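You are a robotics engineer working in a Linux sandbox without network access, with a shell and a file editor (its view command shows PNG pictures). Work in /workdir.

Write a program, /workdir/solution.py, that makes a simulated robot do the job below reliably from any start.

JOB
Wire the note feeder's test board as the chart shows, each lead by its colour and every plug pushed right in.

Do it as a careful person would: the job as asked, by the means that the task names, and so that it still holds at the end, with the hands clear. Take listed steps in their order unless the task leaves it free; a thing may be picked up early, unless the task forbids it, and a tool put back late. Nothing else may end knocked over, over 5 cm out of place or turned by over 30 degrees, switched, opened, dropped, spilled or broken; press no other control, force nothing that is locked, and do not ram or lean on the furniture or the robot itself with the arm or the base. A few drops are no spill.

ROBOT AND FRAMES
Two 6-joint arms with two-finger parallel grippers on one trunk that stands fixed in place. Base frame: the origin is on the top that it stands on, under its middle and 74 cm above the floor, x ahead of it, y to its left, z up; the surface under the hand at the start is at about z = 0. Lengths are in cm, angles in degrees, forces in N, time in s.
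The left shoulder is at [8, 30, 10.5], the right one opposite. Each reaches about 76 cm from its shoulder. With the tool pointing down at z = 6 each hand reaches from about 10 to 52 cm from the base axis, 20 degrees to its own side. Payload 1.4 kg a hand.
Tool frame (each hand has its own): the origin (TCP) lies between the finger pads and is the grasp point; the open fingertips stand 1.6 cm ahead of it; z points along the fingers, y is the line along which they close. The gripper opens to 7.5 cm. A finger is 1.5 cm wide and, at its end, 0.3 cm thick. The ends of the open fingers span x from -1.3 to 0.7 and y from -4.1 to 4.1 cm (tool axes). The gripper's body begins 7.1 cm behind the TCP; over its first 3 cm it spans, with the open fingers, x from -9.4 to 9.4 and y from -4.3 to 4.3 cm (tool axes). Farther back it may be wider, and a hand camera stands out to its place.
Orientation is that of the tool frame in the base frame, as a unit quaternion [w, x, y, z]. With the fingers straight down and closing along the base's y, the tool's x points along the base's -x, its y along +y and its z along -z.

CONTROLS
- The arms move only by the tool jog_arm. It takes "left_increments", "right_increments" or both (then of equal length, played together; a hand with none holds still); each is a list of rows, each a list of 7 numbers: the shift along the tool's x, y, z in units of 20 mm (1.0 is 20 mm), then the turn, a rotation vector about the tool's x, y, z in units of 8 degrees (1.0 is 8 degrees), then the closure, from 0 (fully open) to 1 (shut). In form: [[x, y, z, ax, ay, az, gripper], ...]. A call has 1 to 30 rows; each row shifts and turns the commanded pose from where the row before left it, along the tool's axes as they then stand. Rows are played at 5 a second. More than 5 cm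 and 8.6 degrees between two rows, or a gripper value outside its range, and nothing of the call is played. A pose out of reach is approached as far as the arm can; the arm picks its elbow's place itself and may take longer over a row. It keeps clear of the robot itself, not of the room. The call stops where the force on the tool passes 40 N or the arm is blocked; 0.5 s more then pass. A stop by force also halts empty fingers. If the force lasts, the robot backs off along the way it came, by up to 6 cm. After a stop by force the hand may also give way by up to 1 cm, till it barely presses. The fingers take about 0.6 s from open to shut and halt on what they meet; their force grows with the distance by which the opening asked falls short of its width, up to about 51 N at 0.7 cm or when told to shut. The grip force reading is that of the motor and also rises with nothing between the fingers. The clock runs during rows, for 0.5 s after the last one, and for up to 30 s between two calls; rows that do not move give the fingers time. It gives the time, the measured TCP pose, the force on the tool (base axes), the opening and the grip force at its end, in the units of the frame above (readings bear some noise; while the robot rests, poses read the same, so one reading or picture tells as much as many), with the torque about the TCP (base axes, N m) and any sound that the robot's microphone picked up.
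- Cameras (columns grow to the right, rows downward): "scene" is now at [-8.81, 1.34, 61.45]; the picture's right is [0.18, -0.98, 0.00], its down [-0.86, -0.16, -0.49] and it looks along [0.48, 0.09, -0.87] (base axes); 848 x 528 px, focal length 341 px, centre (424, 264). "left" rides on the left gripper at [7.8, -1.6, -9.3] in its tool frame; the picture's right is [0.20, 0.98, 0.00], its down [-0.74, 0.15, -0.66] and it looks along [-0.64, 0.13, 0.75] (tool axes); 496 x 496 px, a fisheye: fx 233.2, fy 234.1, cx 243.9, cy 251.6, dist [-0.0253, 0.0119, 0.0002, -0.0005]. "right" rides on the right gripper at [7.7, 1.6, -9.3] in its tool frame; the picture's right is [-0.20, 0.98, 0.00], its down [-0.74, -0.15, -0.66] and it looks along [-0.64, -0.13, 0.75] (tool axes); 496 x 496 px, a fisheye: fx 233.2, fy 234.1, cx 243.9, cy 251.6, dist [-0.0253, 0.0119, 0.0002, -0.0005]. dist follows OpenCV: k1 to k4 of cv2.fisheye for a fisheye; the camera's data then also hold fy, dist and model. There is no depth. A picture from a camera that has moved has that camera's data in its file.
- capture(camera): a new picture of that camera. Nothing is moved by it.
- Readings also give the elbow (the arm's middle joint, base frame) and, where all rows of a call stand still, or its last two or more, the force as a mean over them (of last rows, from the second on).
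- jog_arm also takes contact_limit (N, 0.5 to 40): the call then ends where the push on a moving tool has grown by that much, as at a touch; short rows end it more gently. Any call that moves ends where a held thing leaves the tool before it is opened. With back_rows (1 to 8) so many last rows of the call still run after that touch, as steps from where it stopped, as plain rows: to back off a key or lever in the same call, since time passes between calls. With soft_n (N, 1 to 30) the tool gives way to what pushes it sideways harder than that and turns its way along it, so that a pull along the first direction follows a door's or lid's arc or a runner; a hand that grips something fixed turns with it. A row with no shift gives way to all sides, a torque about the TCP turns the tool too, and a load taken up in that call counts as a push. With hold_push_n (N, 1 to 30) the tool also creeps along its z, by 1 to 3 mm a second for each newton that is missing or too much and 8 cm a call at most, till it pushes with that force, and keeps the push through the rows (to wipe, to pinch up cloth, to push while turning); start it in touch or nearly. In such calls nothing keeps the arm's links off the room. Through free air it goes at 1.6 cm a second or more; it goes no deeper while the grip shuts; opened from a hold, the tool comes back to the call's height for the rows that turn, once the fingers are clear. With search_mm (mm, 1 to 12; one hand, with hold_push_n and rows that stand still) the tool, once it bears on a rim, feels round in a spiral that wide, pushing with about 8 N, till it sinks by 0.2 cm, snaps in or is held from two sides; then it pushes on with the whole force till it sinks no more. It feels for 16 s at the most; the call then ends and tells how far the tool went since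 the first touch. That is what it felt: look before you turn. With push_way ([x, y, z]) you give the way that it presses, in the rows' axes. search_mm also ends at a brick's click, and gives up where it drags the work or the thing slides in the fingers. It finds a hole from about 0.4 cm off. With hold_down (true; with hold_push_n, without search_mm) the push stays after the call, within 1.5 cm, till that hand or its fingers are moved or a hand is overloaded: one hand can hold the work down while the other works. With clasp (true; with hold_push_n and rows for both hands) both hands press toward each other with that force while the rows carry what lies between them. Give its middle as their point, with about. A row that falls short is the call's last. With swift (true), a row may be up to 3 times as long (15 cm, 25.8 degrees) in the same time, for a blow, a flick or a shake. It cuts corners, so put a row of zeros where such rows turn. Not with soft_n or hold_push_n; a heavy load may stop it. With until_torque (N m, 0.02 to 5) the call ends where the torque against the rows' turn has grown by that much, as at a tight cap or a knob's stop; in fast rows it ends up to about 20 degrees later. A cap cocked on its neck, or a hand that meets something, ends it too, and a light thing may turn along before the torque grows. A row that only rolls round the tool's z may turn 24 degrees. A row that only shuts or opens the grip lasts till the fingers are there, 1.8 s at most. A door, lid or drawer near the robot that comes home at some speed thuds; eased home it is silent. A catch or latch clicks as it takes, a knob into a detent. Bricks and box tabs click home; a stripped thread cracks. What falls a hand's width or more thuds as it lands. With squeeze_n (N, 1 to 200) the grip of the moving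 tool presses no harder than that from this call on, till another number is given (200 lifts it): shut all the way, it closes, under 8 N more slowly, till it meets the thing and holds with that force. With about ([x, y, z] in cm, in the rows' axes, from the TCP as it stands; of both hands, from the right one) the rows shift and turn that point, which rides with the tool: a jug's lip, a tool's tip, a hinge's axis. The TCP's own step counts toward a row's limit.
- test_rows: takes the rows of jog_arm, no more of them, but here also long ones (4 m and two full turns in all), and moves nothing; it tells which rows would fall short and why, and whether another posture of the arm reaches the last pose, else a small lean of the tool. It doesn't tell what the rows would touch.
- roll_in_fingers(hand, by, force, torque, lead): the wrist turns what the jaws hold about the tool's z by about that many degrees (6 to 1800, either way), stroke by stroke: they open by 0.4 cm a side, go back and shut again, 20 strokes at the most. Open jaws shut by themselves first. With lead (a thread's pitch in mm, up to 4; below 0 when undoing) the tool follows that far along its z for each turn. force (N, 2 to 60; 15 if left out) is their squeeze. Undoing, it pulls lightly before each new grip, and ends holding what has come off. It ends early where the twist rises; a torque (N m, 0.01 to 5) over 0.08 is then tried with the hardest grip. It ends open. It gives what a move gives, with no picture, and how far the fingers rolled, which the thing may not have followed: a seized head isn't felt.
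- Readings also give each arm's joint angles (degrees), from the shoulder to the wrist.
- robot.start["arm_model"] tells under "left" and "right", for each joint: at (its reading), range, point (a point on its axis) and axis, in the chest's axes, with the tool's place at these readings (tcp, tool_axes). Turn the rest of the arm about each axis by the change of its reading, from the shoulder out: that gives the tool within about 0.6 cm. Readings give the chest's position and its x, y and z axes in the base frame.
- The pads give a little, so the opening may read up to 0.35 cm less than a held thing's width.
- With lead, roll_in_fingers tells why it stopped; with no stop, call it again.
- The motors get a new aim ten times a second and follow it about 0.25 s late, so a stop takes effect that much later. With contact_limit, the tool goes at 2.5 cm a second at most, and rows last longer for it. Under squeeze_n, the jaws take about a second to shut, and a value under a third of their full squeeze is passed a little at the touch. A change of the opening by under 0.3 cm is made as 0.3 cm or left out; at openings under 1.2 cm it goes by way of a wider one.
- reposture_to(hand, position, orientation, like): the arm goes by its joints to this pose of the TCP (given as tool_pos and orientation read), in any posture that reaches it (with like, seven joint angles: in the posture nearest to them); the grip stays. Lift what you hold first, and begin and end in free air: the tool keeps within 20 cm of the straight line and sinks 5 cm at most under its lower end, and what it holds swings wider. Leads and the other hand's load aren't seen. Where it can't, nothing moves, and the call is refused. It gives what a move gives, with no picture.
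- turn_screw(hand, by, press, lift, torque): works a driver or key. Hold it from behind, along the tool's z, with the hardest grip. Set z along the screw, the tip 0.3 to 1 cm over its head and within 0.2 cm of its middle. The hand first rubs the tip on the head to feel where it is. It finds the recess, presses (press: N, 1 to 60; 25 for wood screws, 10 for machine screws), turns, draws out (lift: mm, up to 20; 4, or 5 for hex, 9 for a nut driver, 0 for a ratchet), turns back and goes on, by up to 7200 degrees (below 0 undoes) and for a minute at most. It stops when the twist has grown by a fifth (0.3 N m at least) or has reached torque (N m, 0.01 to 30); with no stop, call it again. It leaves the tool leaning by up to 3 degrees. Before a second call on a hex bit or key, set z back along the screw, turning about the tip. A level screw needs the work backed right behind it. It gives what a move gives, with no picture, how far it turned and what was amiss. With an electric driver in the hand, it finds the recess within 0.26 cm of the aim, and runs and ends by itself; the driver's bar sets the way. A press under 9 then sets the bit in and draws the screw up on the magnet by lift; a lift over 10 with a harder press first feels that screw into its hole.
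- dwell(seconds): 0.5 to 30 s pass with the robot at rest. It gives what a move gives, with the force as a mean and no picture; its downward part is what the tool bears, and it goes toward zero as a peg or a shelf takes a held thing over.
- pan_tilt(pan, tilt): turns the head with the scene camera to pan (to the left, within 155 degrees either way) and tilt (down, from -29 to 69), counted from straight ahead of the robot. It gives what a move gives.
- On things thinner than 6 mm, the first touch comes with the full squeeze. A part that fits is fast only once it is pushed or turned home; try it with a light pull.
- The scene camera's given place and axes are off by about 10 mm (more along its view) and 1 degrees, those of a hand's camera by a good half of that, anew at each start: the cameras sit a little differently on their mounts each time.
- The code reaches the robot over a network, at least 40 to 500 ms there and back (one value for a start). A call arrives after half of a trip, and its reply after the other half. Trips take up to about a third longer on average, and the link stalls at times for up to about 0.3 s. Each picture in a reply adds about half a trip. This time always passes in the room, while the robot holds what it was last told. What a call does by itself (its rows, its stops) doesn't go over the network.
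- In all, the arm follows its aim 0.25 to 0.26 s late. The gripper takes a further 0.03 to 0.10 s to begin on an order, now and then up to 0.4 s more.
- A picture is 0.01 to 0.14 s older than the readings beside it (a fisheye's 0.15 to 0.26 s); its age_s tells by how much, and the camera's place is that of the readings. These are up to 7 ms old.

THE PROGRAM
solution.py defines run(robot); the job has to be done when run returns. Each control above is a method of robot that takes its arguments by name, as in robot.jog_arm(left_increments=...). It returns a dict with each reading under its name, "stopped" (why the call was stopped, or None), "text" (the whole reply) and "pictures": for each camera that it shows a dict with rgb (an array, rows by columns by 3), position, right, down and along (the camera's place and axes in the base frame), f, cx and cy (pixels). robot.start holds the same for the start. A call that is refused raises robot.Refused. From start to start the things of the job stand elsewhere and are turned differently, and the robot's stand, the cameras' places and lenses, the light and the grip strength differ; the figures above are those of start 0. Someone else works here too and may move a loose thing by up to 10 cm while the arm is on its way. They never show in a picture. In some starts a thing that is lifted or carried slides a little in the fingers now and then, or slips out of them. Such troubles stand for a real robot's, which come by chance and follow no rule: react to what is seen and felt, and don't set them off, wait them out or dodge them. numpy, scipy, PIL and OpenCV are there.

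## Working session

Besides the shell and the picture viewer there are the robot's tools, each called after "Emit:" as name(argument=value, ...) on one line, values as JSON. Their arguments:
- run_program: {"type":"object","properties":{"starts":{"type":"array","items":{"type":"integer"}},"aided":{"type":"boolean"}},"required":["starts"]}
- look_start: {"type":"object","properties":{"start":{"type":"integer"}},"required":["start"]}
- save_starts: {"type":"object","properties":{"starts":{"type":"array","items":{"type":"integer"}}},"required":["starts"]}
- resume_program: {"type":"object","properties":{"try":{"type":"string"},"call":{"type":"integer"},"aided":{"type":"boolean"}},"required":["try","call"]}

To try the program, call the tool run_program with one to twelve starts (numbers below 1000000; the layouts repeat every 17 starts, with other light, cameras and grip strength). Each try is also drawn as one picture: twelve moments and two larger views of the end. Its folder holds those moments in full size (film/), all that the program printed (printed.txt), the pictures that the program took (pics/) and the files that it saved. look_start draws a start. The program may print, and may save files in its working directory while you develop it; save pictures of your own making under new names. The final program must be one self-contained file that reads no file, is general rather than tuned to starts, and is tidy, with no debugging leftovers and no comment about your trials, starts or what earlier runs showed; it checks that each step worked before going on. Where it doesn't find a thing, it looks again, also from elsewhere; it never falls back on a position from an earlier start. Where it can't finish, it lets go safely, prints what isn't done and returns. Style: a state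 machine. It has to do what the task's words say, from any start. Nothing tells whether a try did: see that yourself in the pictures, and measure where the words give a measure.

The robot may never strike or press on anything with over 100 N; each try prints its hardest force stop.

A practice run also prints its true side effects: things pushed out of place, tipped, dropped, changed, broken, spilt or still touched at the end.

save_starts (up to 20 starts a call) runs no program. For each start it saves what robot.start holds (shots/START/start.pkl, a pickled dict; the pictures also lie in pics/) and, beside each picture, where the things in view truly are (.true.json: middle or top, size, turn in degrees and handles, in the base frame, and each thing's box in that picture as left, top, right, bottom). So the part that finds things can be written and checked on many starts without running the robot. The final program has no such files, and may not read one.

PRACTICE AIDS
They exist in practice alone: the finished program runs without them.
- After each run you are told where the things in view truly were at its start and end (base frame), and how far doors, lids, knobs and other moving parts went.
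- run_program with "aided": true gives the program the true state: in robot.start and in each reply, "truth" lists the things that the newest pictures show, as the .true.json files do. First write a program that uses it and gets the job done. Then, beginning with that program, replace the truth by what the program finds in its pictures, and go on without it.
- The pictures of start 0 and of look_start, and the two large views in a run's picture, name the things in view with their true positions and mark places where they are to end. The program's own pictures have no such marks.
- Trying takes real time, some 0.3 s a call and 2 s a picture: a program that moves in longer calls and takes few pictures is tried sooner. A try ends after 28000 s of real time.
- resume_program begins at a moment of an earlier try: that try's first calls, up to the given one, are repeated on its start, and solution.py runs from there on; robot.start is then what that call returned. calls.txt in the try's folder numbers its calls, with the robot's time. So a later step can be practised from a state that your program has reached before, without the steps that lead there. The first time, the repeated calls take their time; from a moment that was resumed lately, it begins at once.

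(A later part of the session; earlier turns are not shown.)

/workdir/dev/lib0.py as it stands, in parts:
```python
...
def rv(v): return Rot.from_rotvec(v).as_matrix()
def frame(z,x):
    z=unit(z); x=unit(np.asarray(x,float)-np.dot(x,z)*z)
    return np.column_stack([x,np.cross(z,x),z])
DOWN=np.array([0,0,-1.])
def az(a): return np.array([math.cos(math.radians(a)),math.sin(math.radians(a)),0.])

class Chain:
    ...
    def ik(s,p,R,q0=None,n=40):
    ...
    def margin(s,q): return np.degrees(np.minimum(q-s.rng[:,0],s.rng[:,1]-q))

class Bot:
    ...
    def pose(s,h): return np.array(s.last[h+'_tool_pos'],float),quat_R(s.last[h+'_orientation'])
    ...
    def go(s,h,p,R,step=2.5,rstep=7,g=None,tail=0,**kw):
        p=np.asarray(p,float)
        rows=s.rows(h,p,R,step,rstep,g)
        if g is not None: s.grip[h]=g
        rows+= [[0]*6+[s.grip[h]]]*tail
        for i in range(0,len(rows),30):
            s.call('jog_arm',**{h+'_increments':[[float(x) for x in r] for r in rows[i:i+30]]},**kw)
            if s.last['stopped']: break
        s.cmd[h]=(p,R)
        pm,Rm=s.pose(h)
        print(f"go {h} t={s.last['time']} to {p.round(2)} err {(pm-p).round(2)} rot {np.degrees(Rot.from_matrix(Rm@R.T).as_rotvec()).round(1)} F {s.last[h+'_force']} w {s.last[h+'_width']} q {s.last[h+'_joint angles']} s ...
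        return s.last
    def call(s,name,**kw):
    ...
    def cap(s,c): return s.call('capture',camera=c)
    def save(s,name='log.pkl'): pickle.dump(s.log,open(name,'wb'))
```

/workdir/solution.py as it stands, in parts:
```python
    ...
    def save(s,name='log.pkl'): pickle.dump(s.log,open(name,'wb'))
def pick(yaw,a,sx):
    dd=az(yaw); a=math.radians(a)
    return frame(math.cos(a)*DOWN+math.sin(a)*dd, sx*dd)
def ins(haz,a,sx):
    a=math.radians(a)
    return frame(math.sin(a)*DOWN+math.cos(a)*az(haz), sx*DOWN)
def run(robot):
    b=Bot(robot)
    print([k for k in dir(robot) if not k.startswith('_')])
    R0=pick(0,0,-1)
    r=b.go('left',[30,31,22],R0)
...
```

```bash
cd /workdir/runs/002_start2; ls -la . pics film; head -c 6000 printed.txt; cat calls.txt | cut -c1-200 | head -40
```

```text
.:
total 14008
drwxr-xr-x 4 agent agent     4096 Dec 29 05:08 .
drwxr-xr-x 3 agent agent     4096 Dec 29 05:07 ..
-rw-r--r-- 1 agent agent      559 Jan  1  1970 calls.txt
drwxr-xr-x 2 agent agent     4096 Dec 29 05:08 film
-rw-r--r-- 1 agent agent  1160807 Jan  1  1970 film.png
-rw-r--r-- 1 agent agent 13141479 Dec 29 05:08 log.pkl
drwxr-xr-x 2 agent agent     4096 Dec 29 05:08 pics
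-rw-r--r-- 1 agent agent     4856 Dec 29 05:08 printed.txt
-rw-r--r-- 1 agent agent     4871 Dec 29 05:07 solution.py

film:
total 2804
drwxr-xr-x 2 agent agent   4096 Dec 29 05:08 .
drwxr-xr-x 4 agent agent   4096 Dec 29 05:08 ..
-rw-r--r-- 1 agent agent 256585 Jan  1  1970 00_0s.png
-rw-r--r-- 1 agent agent 232138 Jan  1  1970 01_6s.png
-rw-r--r-- 1 agent agent 234796 Jan  1  1970 02_11s.png
-rw-r--r-- 1 agent agent 234796 Jan  1  1970 03_11s.png
-rw-r--r-- 1 agent agent 231704 Jan  1  1970 04_17s.png
-rw-r--r-- 1 agent agent 227992 Jan  1  1970 05_23s.png
-rw-r--r-- 1 agent agent 253190 Jan  1  1970 06_26s.png
-rw-r--r-- 1 agent agent 225321 Jan  1  1970 07_33s.png
-rw-r--r-- 1 agent agent 223519 Jan  1  1970 08_41s.png
-rw-r--r-- 1 agent agent 223519 Jan  1  1970 09_41s.png
-rw-r--r-- 1 agent agent 246801 Jan  1  1970 10_45s.png
-rw-r--r-- 1 agent agent 246738 Jan  1  1970 11_45s.png

pics:
total 7800
drwxr-xr-x 2 agent agent   4096 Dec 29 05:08 .
drwxr-xr-x 4 agent agent   4096 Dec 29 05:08 ..
-rw-r--r-- 1 agent agent    273 Jan  1  1970 000_left.json
-rw-r--r-- 1 agent agent 360509 Jan  1  1970 000_left.png
-rw-r--r-- 1 agent agent    272 Jan  1  1970 000_right.json
-rw-r--r-- 1 agent agent 345432 Jan  1  1970 000_right.png
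-rw-r--r-- 1 agent agent    192 Jan  1  1970 000_scene.json
-rw-r--r-- 1 agent agent 702801 Jan  1  1970 000_scene.png
-rw-r--r-- 1 agent agent    271 Jan  1  1970 002_left.json
-rw-r--r-- 1 agent agent 359865 Jan  1  1970 002_left.png
-rw-r--r-- 1 agent agent    272 Jan  1  1970 004_left.json
-rw-r--r-- 1 agent agent 357479 Jan  1  1970 004_left.png
-rw-r--r-- 1 agent agent    272 Jan  1  1970 007_left.json
-rw-r--r-- 1 agent agent 364077 Jan  1  1970 007_left.png
-rw-r--r-- 1 agent agent    273 Jan  1  1970 009_left.json
-rw-r--r-- 1 agent agent 365176 Jan  1  1970 009_left.png
-rw-r--r-- 1 agent agent    272 Jan  1  1970 013_left.json
-rw-r--r-- 1 agent agent 357666 Jan  1  1970 013_left.png
-rw-r--r-- 1 agent agent    272 Jan  1  1970 016_left.json
-rw-r--r-- 1 agent agent 364696 Jan  1  1970 016_left.png
-rw-r--r-- 1 agent agent    271 Jan  1  1970 018_left.json
-rw-r--r-- 1 agent agent 362599 Jan  1  1970 018_left.png
-rw-r--r-- 1 agent agent    271 Jan  1  1970 022_left.json
-rw-r--r-- 1 agent agent 349752 Jan  1  1970 022_left.png
-rw-r--r-- 1 agent agent    192 Jan  1  1970 023_scene.json
-rw-r--r-- 1 agent agent 702374 Jan  1  1970 023_scene.png
-rw-r--r-- 1 agent agent    270 Jan  1  1970 025_left.json
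-rw-r--r-- 1 agent agent 346596 Jan  1  1970 025_left.png
-rw-r--r-- 1 agent agent    273 Jan  1  1970 029_right.json
-rw-r--r-- 1 agent agent 366393 Jan  1  1970 029_right.png
-rw-r--r-- 1 agent agent    271 Jan  1  1970 031_right.json
-rw-r--r-- 1 agent agent 369523 Jan  1  1970 031_right.png
-rw-r--r-- 1 agent agent    270 Jan  1  1970 032_left.json
-rw-r--r-- 1 agent agent 351389 Jan  1  1970 032_left.png
-rw-r--r-- 1 agent agent    273 Jan  1  1970 035_right.json
-rw-r--r-- 1 agent agent 367811 Jan  1  1970 035_right.png
-rw-r--r-- 1 agent agent    273 Jan  1  1970 037_right.json
-rw-r--r-- 1 agent agent 367309 Jan  1  1970 037_right.png
-rw-r--r-- 1 agent agent    192 Jan  1  1970 038_scene.json
-rw-r--r-- 1 agent agent 698207 Jan  1  1970 038_scene.png
['Refused', 'start']
go left t=1.5 to [30. 31. 22.] err [ 4.71 -0.94 -5.04] rot [-0.6 -0.2  0.2] F [2.2, -1.5, 1.2] w 7.51 q [-0.4, 13.7, 0.0, 79.0, 87.2, 89.4, -0.3] stop None
dict_keys(['stopped', 'text', 'time', 'left_tool_pos', 'left_orientation', 'left_force', 'left_ft_torque', 'left_width', 'left_grasp_force', 'left_joint angles', 'left_elbow', 'left hand out of reach, approached as far as the arm can', 'right_tool_pos', 'right_orientation', 'right_force', 'right_ft_torque', 'right_width', 'right_grasp_force', 'right_joint angles', 'right_elbow', "left joints allow a turn about the tool's z of", 'chest position', 'chest axes', 'head pan, tilt', 'truth', 'pictures']) None
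time: 1.5
left_tool_pos: [34.71, 30.06, 16.96]
left_orientation: [0.002, -0.002, 1.0, -0.005]
left_force: [2.2, -1.5, 1.2]
left_ft_torque: [-0.03, -0.05, 0.03]
left_width: 7.51
left_grasp_force: 0.0
left_joint angles: [-0.4, 13.7, 0.0, 79.0, 87.2, 89.4, -0.3]
left_elbow: [14.31, 30.08, 36.11]
left hand out of reach, approached as far as the arm can: row 4 (row 4: joint 4 at its end (1 is at the shoulder); short by 1.7 cm and 0.0 degrees)
right_tool_pos: [39.79, -29.44, 12.13]
right_orientation: [-0.012, 0.0, 1.0, 0.005]
right_force: [-0.1, 0.2, 1.1]
right_ft_torque: [0.01, -0.02, 0.0]
right_width: 7.51
right_grasp_force: 0.0
right_joint angles: [0.6, 26.1, 0.0, 73.5, 81.7, 89.4, 0.6]
right_elbow: [19.6, -29.91, 34.2]
left joints allow a turn about the tool's z of: [120.0, -120.0]
chest position: [-0.02, 0.01, 10.5]
chest axes: [[1.0, 0.0, 0.0], [0.0, 1.0, 0.0], [0.0, 0.0, 1.0]]
head pan, tilt: [13.5, 50.4]
dict_keys(['stopped', 'text', 'taken', 'truth', 'pictures'])
taken
go left t=3.6 to [26. 31. 16.] err [ 4.38 -0.92 -4.83] rot [-0.5  0.6  0.2] F [4.0, 0.7, 1.7] w 7.51 q [-0.5, 4.1, 0.0, 103.5, 73.1, 89.5, -0.3] stop None
go left t=6.0 to [31. 22.  9.] err [ 3.03  0.78 -2.66] rot [ 1.7  1.9 -0.9] F [-5.2, 5.7, 10.4] w 7.45 q [13.3, 16.7, 0.0, 99.8, 65.8, 91.2, 12.4] stop None
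go left t=8.7 to [31. 38.  9.] err [ 4.35 -6.18 -3.43] rot [-11.8  -0.7   0.8] F [-3.7, -15.3, 7.8] w 7.36 q [-8.9, 17.0, 0.0, 101.6, 62.5, 78.2, -8.2] stop None
go left t=11.3 to [31. 31. 20.] err [ 4.47 -0.81 -5.28] rot [-1.1  0.5 -0.1] F [-1.4, 0.7, -1.2] w 7.51 q [-0.8, 15.4, 0.0, 82.1, 83.0, 88.8, -0.9] stop None
go left t=14.9 to [30. 31. 16.] err [ 4.32 -0.65 -5.12] rot [-0.3  0.7  0.8] F [-0.3, -0.2, -0.7] w 7.51 q [25.8, 19.0, 0.0, 103.1, 79.4, 125.4, -56.8] stop None
go left t=17.1 to [30. 38.  9.] err [ 5.62 -2.04 -3.3 ] rot [-2.4 -2.5 -1.9] F [-1.9, -9.9, 15.9] w 7.51 q [15.3, 15.4, 0.0, 118.5, 54.2, 128.0, -72.9] stop None
go left t=19.7 to [30. 24.  9.] err [ 4.38  0.28 -3.73] rot [ 2.2  0.1 -0.2] F [-2.5, 3.6, 1.0] w 7.51 q [35.6, 32.3, 0.0, 99.6, 76.6, 123.8, -45.9] stop None
go left t=22.5 to [30. 20. 22.] err [  6.21   1.5  -15.26] rot [ 19.4  16.8 -53.9] F [3.0, 1.2, -10.7] w 7.51 q [28.4, 33.3, 0.0, 82.7, 81.1, 108.2, -23.6] stop None
go left t=25.0 to [35.  2. 22.] err [-11.35   5.7  -16.67] rot [ 18.5  17.8 -49.3] F [-2.1, 3.5, -0.3] w 7.51 q [54.7, 36.5, 0.0, 81.7, 85.8, 96.8, 6.1] stop None
go left t=27.7 to [37.  2.  4.] err [-13.6    7.55  -0.02] rot [ 21.9  15.8 -50.4] F [0.8, -0.5, 0.8] w 7.51 q [55.2, 33.7, 0.0, 89.8, 80.5, 100.7, 6.1] stop stopped in row 5 (left hand): the force on the tool passed its limit at 50 N (the readings are from after the stop); the commanded pose is now the measured one
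go left t=29.5 to [37.  2. 15.] err [-12.96   5.91  -8.04] rot [ 20.9  14.4 -50.6] F [-2.8, 5.0, -1.0] w 7.51 q [55.7, 34.2, 0.0, 81.0, 87.3, 100.2, 6.4] stop None
go right t=33.4 to [ 36. -20.  15.] err [-0.09  0.06  0.05] rot [-0.4 -0.4 -0.1] F [-2.6, 0.9, -1.7] w 7.51 q [0.5, 5.3, 0.0, 99.0, 74.5, 40.4, -89.0] stop None
go left t=36.2 to [37.  2. 15.] err [-12.95   5.86  -8.02] rot [ 20.9  14.6 -50.5] F [-1.3, 3.3, -0.3] w 0.0 q [55.7, 34.4, 0.0, 80.7, 87.5, 100.2, 6.5] stop None
go left t=40.8 to [37.  2. 15.] err [-13.08   5.72  -8.47] rot [ 21.4  15.4 -49.8] F [-0.2, -2.0, 0.0] w 0.0 q [63.7, 27.8, 0.0, 90.9, 86.0, 96.8, -75.4] stop None
go left t=43.7 to [37.  2. 15.] err [-13.1    5.69  -8.46] rot [ 21.4  15.5 -50.1] F [0.9, -1.4, -0.8] w 7.45 q [63.8, 27.7, 0.0, 90.9, 85.9, 96.7, -75.7] stop None
[('jog_arm', 1.02), ('capture', 0.83), ('jog_arm', 1.04), ('capture', 0.74), ('jog_arm', 1.54), ('capture', 1.01), ('jog_arm', 2.51), ('capture', 0.97), ('jog_arm', 1.9), ('jog_arm', 2.47), ('capture', 0.66), ('jog_arm', 1.31), ('capture', 0.89), ('jog_arm', 2.5), ('capture', 1.17), ('jog_arm', 3.01), ('jog_arm', 2.61), ('capture', 0.76), ('capture', 0.82), ('jog_arm', 2.2), ('capture', 0.79), ('jog_arm', 0.97), ('jog_arm', 2.4), ('capture', 0.9), ('jog_arm', 1.53), ('capture', 0.72), ('capture', 0.74), ('jog_arm', 2.53), ('capture', 0.82), ('jog_arm', 1.49), ('capture', 0.67), ('capture', 0.74)]
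1 1.5 s jog_arm
2 1.9 s capture
3 3.6 s jog_arm
4 4.0 s capture
5 6.0 s jog_arm
6 6.3 s capture
7 8.7 s jog_arm
8 9.0 s capture
9 11.3 s jog_arm
10 14.9 s jog_arm
11 15.3 s capture
12 17.1 s jog_arm
13 17.4 s capture
14 19.7 s jog_arm
15 20.1 s capture
16 22.5 s jog_arm
17 25.0 s jog_arm
18 25.3 s capture
19 25.8 s capture
20 27.7 s jog_arm
21 28.1 s capture
22 29.5 s jog_arm
23 33.4 s jog_arm
24 33.8 s capture
25 36.2 s jog_arm
26 36.5 s capture
27 37.0 s capture
28 40.8 s jog_arm
29 41.3 s capture
30 43.7 s jog_arm
31 44.0 s capture
32 44.6 s capture
```

View /workdir/runs/002_start2/film.png

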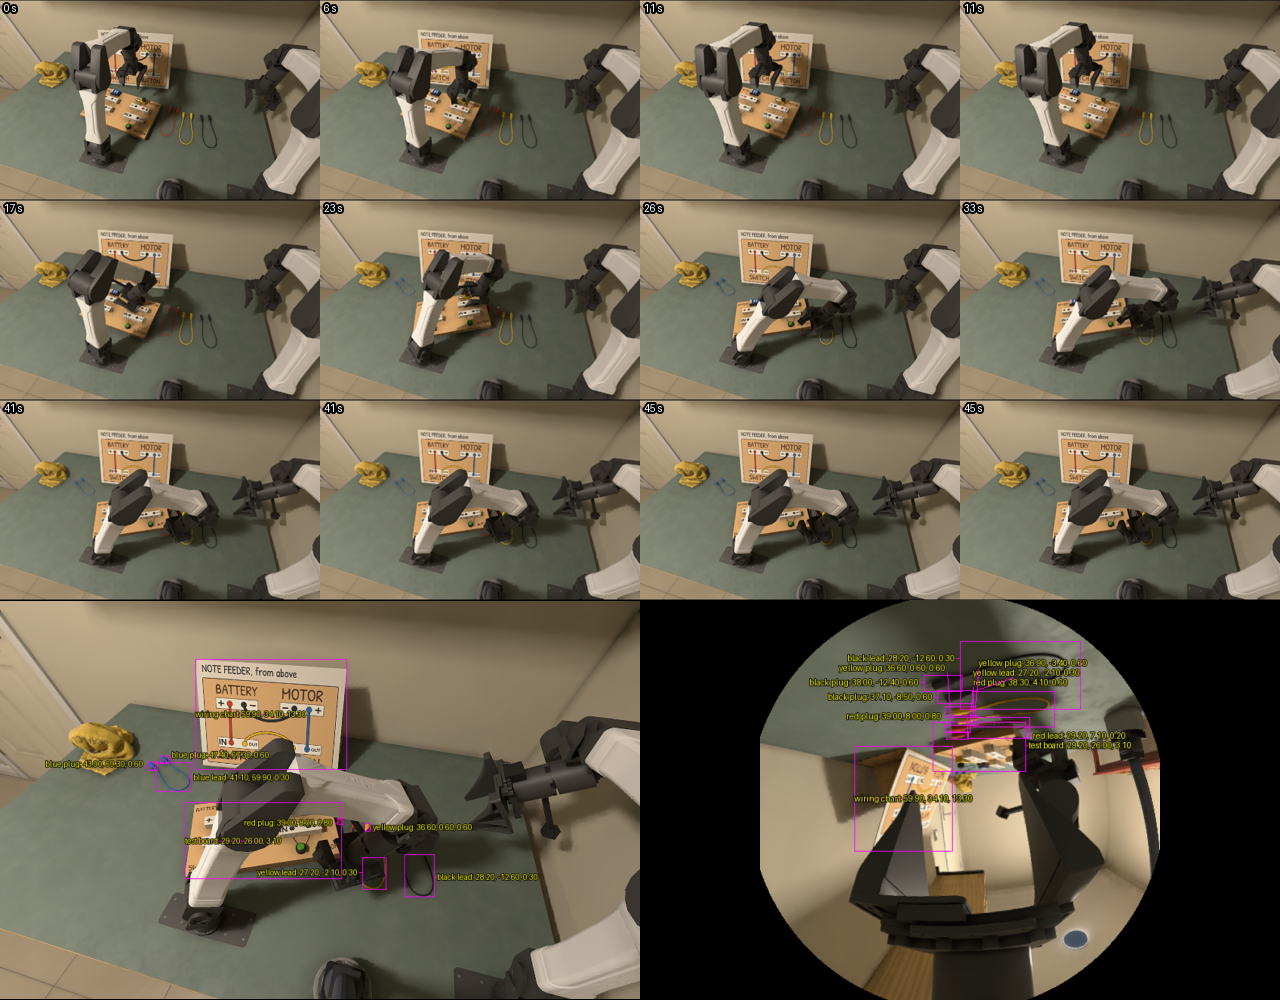

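```bash
cd /workdir/dev; cat > mont.py <<'EOF'
import sys
from PIL import Image, ImageDraw
def mont(files,out='/tmp/m.png',cols=3,scale=1.0,crop=None):
    ims=[Image.open(f).convert('RGB') if isinstance(f,str) else Image.fromarray(f) for f in files]
    if crop: ims=[i.crop(crop) for i in ims]
    ims=[i.resize((int(i.width*scale),int(i.height*scale)),Image.LANCZOS) for i in ims]
    w=max(i.width for i in ims); h=max(i.height for i in ims)
    im=Image.new('RGB',(w*min(cols,len(ims)),h*((len(ims)+cols-1)//cols)))
    for k,i in enumerate(ims):
        if isinstance(files[k],str): ImageDraw.Draw(i).text((3,3),files[k].split('/')[-1],fill=(255,255,0))
        im.paste(i,((k%cols)*w,(k//cols)*h))
    im.save(out)
if __name__=='__main__':
    mont(sys.argv[3:],cols=int(sys.argv[1]),scale=float(sys.argv[2]))
EOF
cd ../runs/002_start2/pics; python3 ../../../dev/mont.py 3 1.1 002_left.png 004_left.png 007_left.png 013_left.png 016_left.png 032_left.png; python3 -c "
from PIL import Image
a=Image.open('038_scene.png'); a.crop((590,160,848,330)).resize((1290,850),Image.LANCZOS).save('/tmp/z.png')"
```

```text
(no output)
```

View /tmp/m.png

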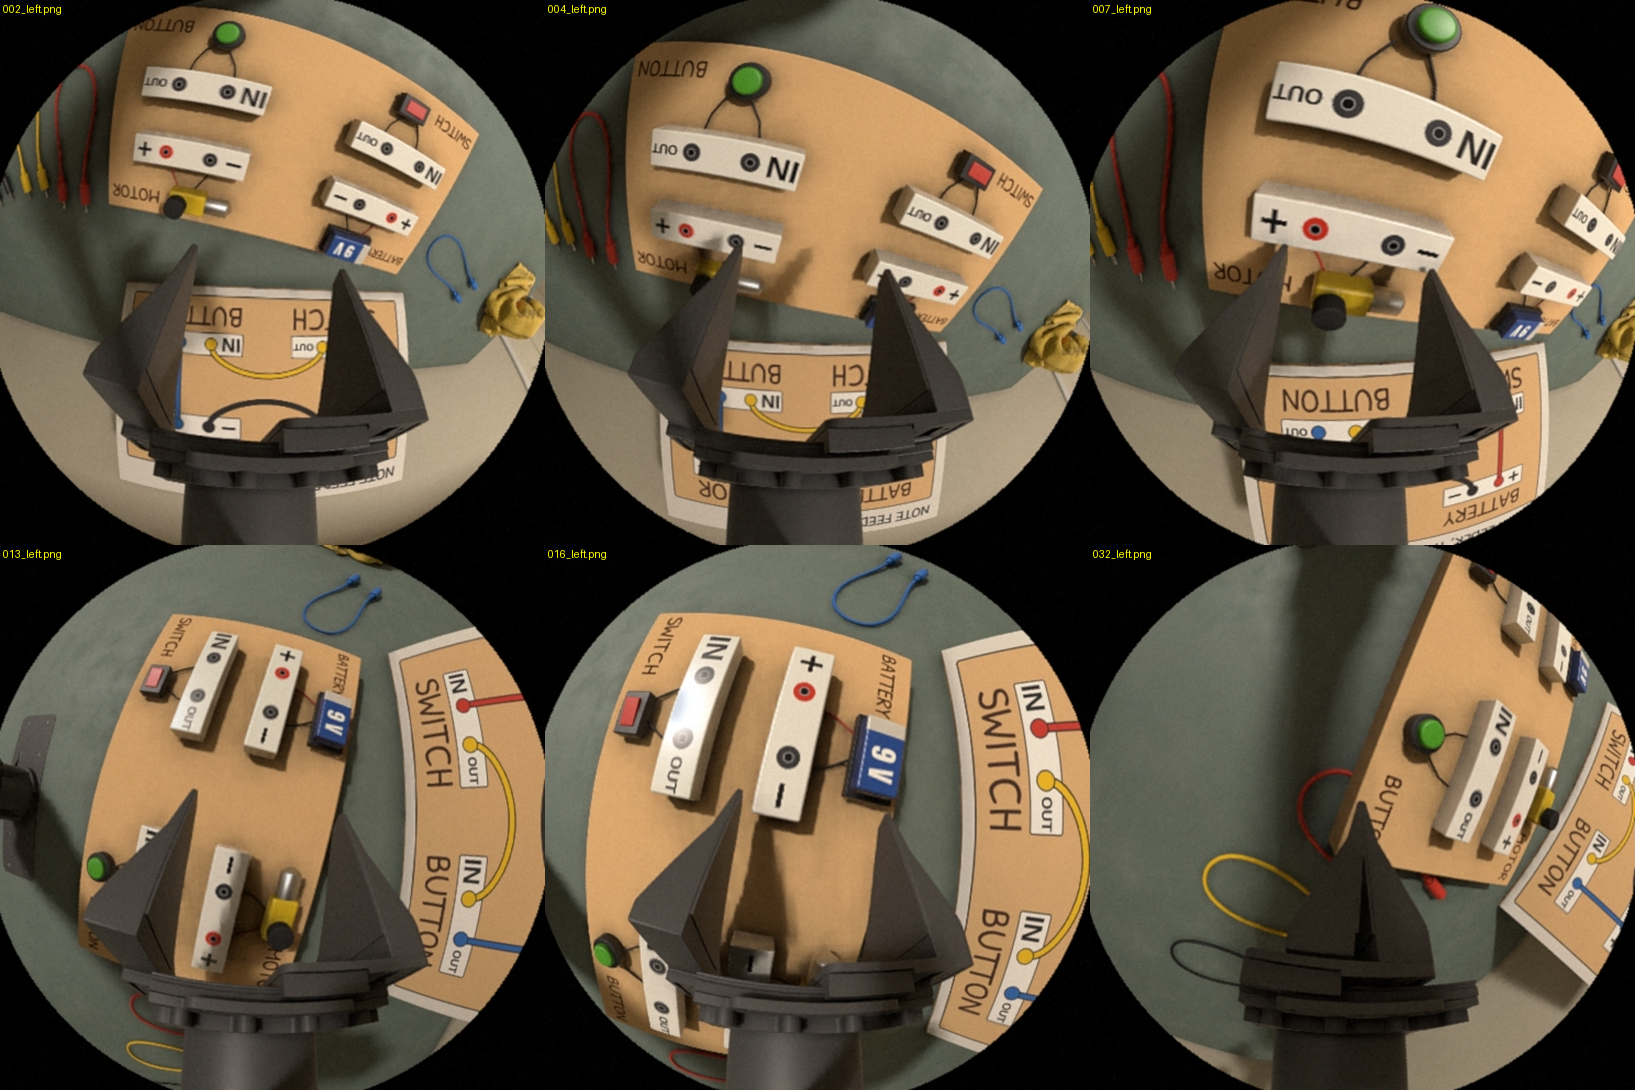

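View /tmp/z.png

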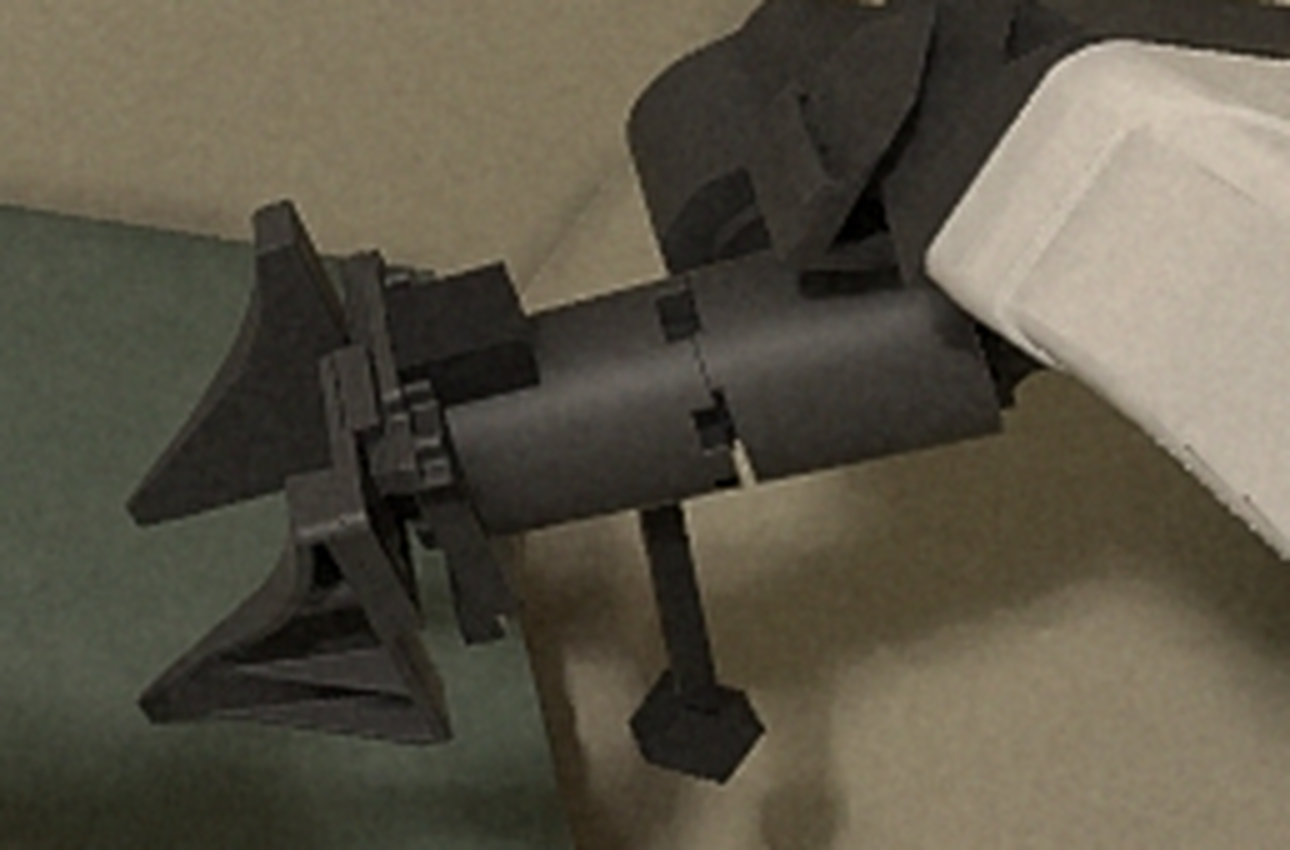

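```bash
cd /workdir/dev && python3 - <<'EOF'
s=open('lib0.py').read()
s=s.replace("""        s.n=0
""","""        s.n=0
        s.chain={h:Chain(robot.start['arm_model'][h],np.array(robot.start['chest position'])) for h in('left','right')} if 'arm_model' in robot.start else None
    def q(s,h): return np.radians(np.array(s.last[h+'_joint angles'])[[0,1,3,4,5,6]])
    def check(s,h,p,R):
        p0,R0=s.cmd[h]; w=Rot.from_matrix(R0.T@R).as_rotvec(); q=s.q(h); worst=99
        for f in np.linspace(0,1,9)[1:]:
            q,ok=s.chain[h].ik(p0+(p-p0)*f,R0@rv(w*f),q)
            worst=min(worst,s.chain[h].margin(q).min() if ok else -99)
        return worst
""")
s=s.replace("""        rows=s.rows(h,p,R,step,rstep,g)
""","""        if s.chain:
            m=s.check(h,p,R)
            if m<1: print('SKIP out of reach',h,p,m); return s.last
        rows=s.rows(h,p,R,step,rstep,g)
""")
s=s.replace("""        pm,Rm=s.pose(h)
""","""        pm,Rm=s.pose(h)
        if s.last['stopped'] or any('out of reach' in k for k in s.last): s.cmd[h]=(pm,Rm); print([ (k,v) for k,v in s.last.items() if 'reach' in k])
""")
s+='''
def pick(yaw,a,sx):
    dd=az(yaw); a=math.radians(a)
    return frame(math.cos(a)*DOWN+math.sin(a)*dd, sx*dd)
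def ins(haz,a,sx):
    a=math.radians(a)
    return frame(math.sin(a)*DOWN+math.cos(a)*az(haz), sx*DOWN)
def plugs(r,name='plug'):
    return [(t['name'],t['centre'],t.get('yaw'),t.get('tilt'),t.get('foot_top_z')) for t in r['truth'] if name in t['name']]
'''
open('lib0.py','w').write(s)
EOF
python3 - <<'EOF'
import pickle
L=pickle.load(open('/workdir/runs/002_start2/log.pkl','rb'))
print(L[0][2]['truth'][:3] if isinstance(L[0][2]['truth'],list) else L[0][2]['truth'])
print(L[1][2]['truth'])
print(L[0][2]['pictures'])
EOF
cat > e2.py <<'EOF'
def run(robot):
    b=Bot(robot)
    R0=pick(0,0,-1)
    b.go('left',[38,15,13],pick(-20,10,-1))
    b.go('left',[37,0,12],R0); b.cap('left'); b.cap('scene')
    b.go('right',[37,-16,16],pick(90,50,-1)); b.cap('right')
    b.go('left',[37,0,12],R0,g=1,tail=4); b.cap('right'); b.cap('left')
    b.go('left',[37,0,12],pick(-90,0,-1)); b.cap('right'); 
    b.go('left',[37,0,12],pick(-90,0,-1),g=0,tail=4); b.cap('right')
    b.go('right',[37,-28,14],pick(90,30,-1))
    b.go('left',[37,0,12],R0)
    b.go('left',[41,0.6,3.0],R0); b.cap('left')
    b.go('left',[37,0.6,3.0],R0); b.cap('left')
    b.go('left',[34,0.6,4],pick(0,30,-1),g=0.6,tail=3); b.cap('left')
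    b.go('right',[37,-14,4],pick(90,25,-1)); b.cap('right')
    b.go('left',[36.0,0.6,2],pick(0,30,-1)); b.cap('left'); b.cap('right')
    r=b.go('left',[36.0,0.6,0.0],pick(0,30,-1),step=0.3,contact_limit=5); print(r['text']); b.cap('left'); b.cap('right')
    b.save()
EOF
cat lib0.py e2.py > ../solution.py
```

```text
[{'name': 'red lead', 'centre': [29.1, 7.1, 0.3], 'corners': [[23.5, 5.8, 0.2], [36.0, 4.4, 0.6], [36.5, 8.4, 0.6], [23.9, 9.6, 0.2]], 'top_z': 0.6}, {'name': 'red plug', 'centre': [38.8, 8.1, 0.6], 'size': [1.2, 1.2, 5.0], 'yaw': 73.0, 'tilt': 90, 'foot_top_z': [0.0, 1.2]}, {'name': 'red plug', 'centre': [38.3, 4.1, 0.6], 'size': [1.2, 1.2, 5.0], 'yaw': -85.0, 'tilt': 90, 'foot_top_z': [0.0, 1.2]}]
[{'name': 'red lead', 'centre': [29.1, 7.1, 0.3], 'corners': [[23.5, 5.8, 0.2], [36.0, 4.4, 0.6], [36.5, 8.4, 0.6], [23.9, 9.6, 0.2]], 'top_z': 0.6}, {'name': 'red plug', 'centre': [38.8, 8.1, 0.6], 'size': [1.2, 1.2, 5.0], 'yaw': 73.0, 'tilt': 90, 'foot_top_z': [0.0, 1.2]}, {'name': 'red plug', 'centre': [38.3, 4.1, 0.6], 'size': [1.2, 1.2, 5.0], 'yaw': -85.0, 'tilt': 90, 'foot_top_z': [0.0, 1.2]}, {'name': 'yellow lead', 'centre': [27.2, -2.1, 0.3], 'corners': [[21.7, -0.5, 0.2], [22.0, -4.4, 0.2], [34.6, -3.5, 0.6], [34.3, 0.5, 0.6]], 'top_z': 0.6}, {'name': 'yellow plug', 'centre': [36.6, 0.6, 0.6], 'size': [1.2, 1.2, 5.0], 'yaw': 83.0, 'tilt': 90, 'foot_top_z': [0.0, 1.2]}, {'name': 'yellow plug', 'centre': [36.9, -3.4, 0.6], 'size': [1.2, 1.2, 5.0], 'yaw': -74.0, 'tilt': 90, 'foot_top_z': [0.0, 1.2]}, {'name': 'blue lead', 'centre': [41.1, 59.9, 0.3], 'corners': [[36.8, 56.2, 0.2], [40.2, 54.3, 0.2], [46.3, 65.3, 0.6], [42.8, 67.2, 0.6]], 'top_z': 0.6}, {'name': 'blue plug', 'centre': [43.9, 69.3, 0.6], 'size': [1.2, 1.2, 5.0], 'yaw': 140.0, 'tilt': 90,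 'foot_top_z': [0.0, 1.2]}, {'name': 'blue plug', 'centre': [47.4, 67.3, 0.6], 'size': [1.2, 1.2, 5.0], 'yaw': -17.0, 'tilt': 90, 'foot_top_z': [0.0, 1.2]}, {'name': 'black lead', 'centre': [28.2, -12.6, 0.3], 'corners': [[22.6, -11.9, 0.2], [23.4, -15.7, 0.2], [35.7, -12.9, 0.6], [34.8, -9.0, 0.6]], 'top_z': 0.6}, {'name': 'black plug', 'centre': [37.1, -8.5, 0.6], 'size': [1.2, 1.2, 5.0], 'yaw': 92.0, 'tilt': 90, 'foot_top_z': [0.0, 1.2]}, {'name': 'black plug', 'centre': [38.0, -12.4, 0.6], 'size': [1.2, 1.2, 5.0], 'yaw': -65.0, 'tilt': 90, 'foot_top_z': [0.0, 1.2]}, {'name': 'test board', 'centre': [30.6, 32.2, 3.0], 'size': [36.0, 21.0, 6.0], 'yaw': -97.0, 'tilt': 0, 'foot_top_z': [0.0, 6.0]}, {'name': 'wiring chart', 'centre': [59.9, 34.1, 13.3], 'size': [42.0, 19.3, 26.5], 'yaw': -84.0, 'tilt': 0, 'foot_top_z': [0.0, 26.5]}]
{}
```

Emit:
run_program(starts=[2], aided=true)

```text
start 2: the program ran to its end; ended at 27 s after 24 calls; force stops 0; side effects: none; picture: runs/003_start2/film.png
truly, at the start (base frame, cm): red lead middle [29.1, 7.1, 0.3]; red plug middle [38.8, 8.1, 0.6], turned 73.0 degrees; red plug middle [38.3, 4.1, 0.6], turned -85.0 degrees; yellow lead middle [27.2, -2.1, 0.3]; yellow plug middle [36.6, 0.6, 0.6], turned 83.0 degrees; yellow plug middle [36.9, -3.4, 0.6], turned -74.0 degrees; blue lead middle [41.1, 59.9, 0.3]; blue plug middle [43.9, 69.3, 0.6], turned 140.0 degrees; blue plug middle [47.4, 67.3, 0.6], turned -17.0 degrees; black lead middle [28.2, -12.6, 0.3]; black plug middle [37.1, -8.5, 0.6], turned 92.0 degrees; black plug middle [38.0, -12.4, 0.6], turned -65.0 degrees; test board middle [30.6, 32.2, 3.0], turned -97.0 degrees; wiring chart middle [59.9, 34.1, 13.3], turned -84.0 degrees
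truly, at the end (base frame, cm): red lead middle [29.1, 6.6, 0.3]; red plug middle [38.8, 8.1, 0.6], turned 37.0 degrees; red plug middle [38.3, 1.8, 0.6], turned -105.0 degrees; yellow lead middle [27.2, -2.1, 0.3]; yellow plug middle [36.6, 0.6, 0.6], turned 64.0 degrees; yellow plug middle [36.9, -3.4, 0.6], turned -77.0 degrees; blue lead middle [41.1, 59.9, 0.3]; blue plug middle [43.9, 69.3, 0.6], turned 140.0 degrees; blue plug middle [47.4, 67.3, 0.6], turned -17.0 degrees; black lead middle [28.2, -12.6, 0.3]; black plug middle [37.1, -8.5, 0.6], turned 92.0 degrees; black plug middle [38.0, -12.4, 0.6], turned -65.0 degrees; test board middle [30.6, 32.2, 3.0], turned -97.0 degrees; wiring chart middle [59.9, 34.1, 13.3], turned -84.0 degrees
 7.51 q [7.5, 5.7, 0.0, 96.4, 67.8, 41.3, -77.5] stop None
SKIP out of reach left [37.  0. 12.] -10.845086323252096
SKIP out of reach left [37.  0. 12.] -10.137258354501766
SKIP out of reach left [37.  0. 12.] -10.137258354501766
go right t=11.3 to [ 37. -28.  14.] err [0.11 0.17 0.03] rot [ 0.7 -0.2 -0. ] F [-4.1, 1.7, -2.5] w 7.51 q [-4.6, 9.3, 0.0, 91.2, 82.0, 59.5, -95.4] stop None
SKIP out of reach left [37.  0. 12.] -10.845086323273152
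go left t=13.8 to [41.   0.6  3. ] err [0.35 0.23 0.43] rot [-0.1 -0.8 -0.2] F [-9.3, 6.8, -1.4] w 7.51 q [36.4, 56.1, 0.0, 42.4, 80.8, 90.4, 36.2] stop None
go left t=15.6 to [37.   0.6  3. ] err [ 0.14  0.31 -0.69] rot [ 1.1  0.6 -0.3] F [6.6, -5.6, 0.4] w 7.51 q [39.5, 47.0, 0.0, 61.8, 72.4, 90.5, 39.1] stop None
go left t=18.6 to [34.   0.6  4. ] err [-0.13  0.09 -0.45] rot [ 0.5  1.2 -0.2] F [2.6, -3.8, 0.7] w 3.02 q [51.1, 21.0, 0.0, 101.0, 39.2, 112.3, 47.1] stop None
go right t=21.4 to [ 37. -14.   4.] err [0.1  0.07 0.52] rot [ 0.9 -0.5  0.2] F [-1.6, -1.6, 0.9] w 7.51 q [22.4, 13.3, 0.0, 107.9, 48.1, 66.3, -65.6] stop None
go left t=23.2 to [36.   0.6  2. ] err [-0.47  0.16  0.48] rot [0.  0.2 0.4] F [-2.9, 3.1, 2.0] w 3.02 q [49.4, 23.0, 0.0, 101.1, 35.6, 112.3, 45.6] stop None
[]
go left t=26.0 to [36.   0.6  0. ] err [-0.48  0.22  2.49] rot [0.2 0.2 0.2] F [0.8, -0.8, 0.9] w 3.02 q [49.4, 23.0, 0.0, 101.1, 35.7, 112.3, 45.5] stop stopped in row 5 (left hand): the force on the tool changed by as much as was asked; the commanded pose now lies on the row's line, as far along as the tool got
time: 26.0
left_tool_pos: [35.52, 0.82, 2.49]
left_orientation: [0.257, -0.001, 0.966, 0.002]
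left_force: [0.8, -0.8, 0.9]
left_ft_torque: [0.02, 0.0, 0.01]
left_width: 3.02
left_grasp_force: 0.1
left_joint angles: [49.4, 23.0, 0.0, 101.1, 35.7, 112.3, 45.5]
left_elbow: [14.0, 20.7, 34.8]
right_tool_pos: [37.08, -13.95, 4.52]
right_orientation: [-0.16, 0.691, -0.687, -0.157]
right_force: [0.0, 0.1, -0.3]
right_ft_torque: [0.02, -0.02, 0.04]
right_width: 7.51
right_grasp_force: 0.1
right_joint angles: [22.3, 13.2, 0.0, 107.9, 48.2, 66.3, -65.7]
right_elbow: [13.4, -26.91, 36.2]
left joints allow a turn about the tool's z of: [40.0, -70.0]
chest position: [-0.02, 0.01, 10.5]
chest axes: [[1.0, 0.0, 0.0], [0.0, 1.0, 0.0], [0.0, 0.0, 1.0]]
head pan, tilt: [13.5, 50.4]
stopped in row 5 (left hand): the force on the tool changed by as much as was asked; the commanded pose now lies on the row's line, as far along as the tool got
```

```bash
cd /workdir/runs/003_start2; head -8 printed.txt; ls pics/*.png; cd pics;  python3 ../../../dev/mont.py 4 0.95 $(ls *_left.png *_right.png | grep -v 000_ | sort)
```

```text
go left t=1.9 to [38. 15. 13.] err [-0.42  0.15 -0.66] rot [ 0.2  1.8 -0. ] F [1.9, -1.4, -0.4] w 7.51 q [24.7, 19.0, 0.0, 81.9, 70.9, 90.2, 4.6] stop None
SKIP out of reach left [37.  0. 12.] -10.845086323252428
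go right t=6.9 to [ 37. -16.  16.] err [ 0.11 -0.16  0.06] rot [-0.6 -0.6 -0.7] F [-4.4, 1.8, -1.5] w 7.51 q [7.5, 5.7, 0.0, 96.4, 67.8, 41.3, -77.5] stop None
SKIP out of reach left [37.  0. 12.] -10.845086323252096
SKIP out of reach left [37.  0. 12.] -10.137258354501766
SKIP out of reach left [37.  0. 12.] -10.137258354501766
go right t=11.3 to [ 37. -28.  14.] err [0.11 0.17 0.03] rot [ 0.7 -0.2 -0. ] F [-4.1, 1.7, -2.5] w 7.51 q [-4.6, 9.3, 0.0, 91.2, 82.0, 59.5, -95.4] stop None
SKIP out of reach left [37.  0. 12.] -10.845086323273152
pics/000_left.png
pics/000_right.png
pics/000_scene.png
pics/002_left.png
pics/003_scene.png
pics/005_right.png
pics/006_right.png
pics/007_left.png
pics/009_right.png
pics/010_right.png
pics/014_left.png
pics/016_left.png
pics/018_left.png
pics/021_right.png
pics/023_left.png
pics/024_right.png
pics/027_left.png
pics/028_right.png
```

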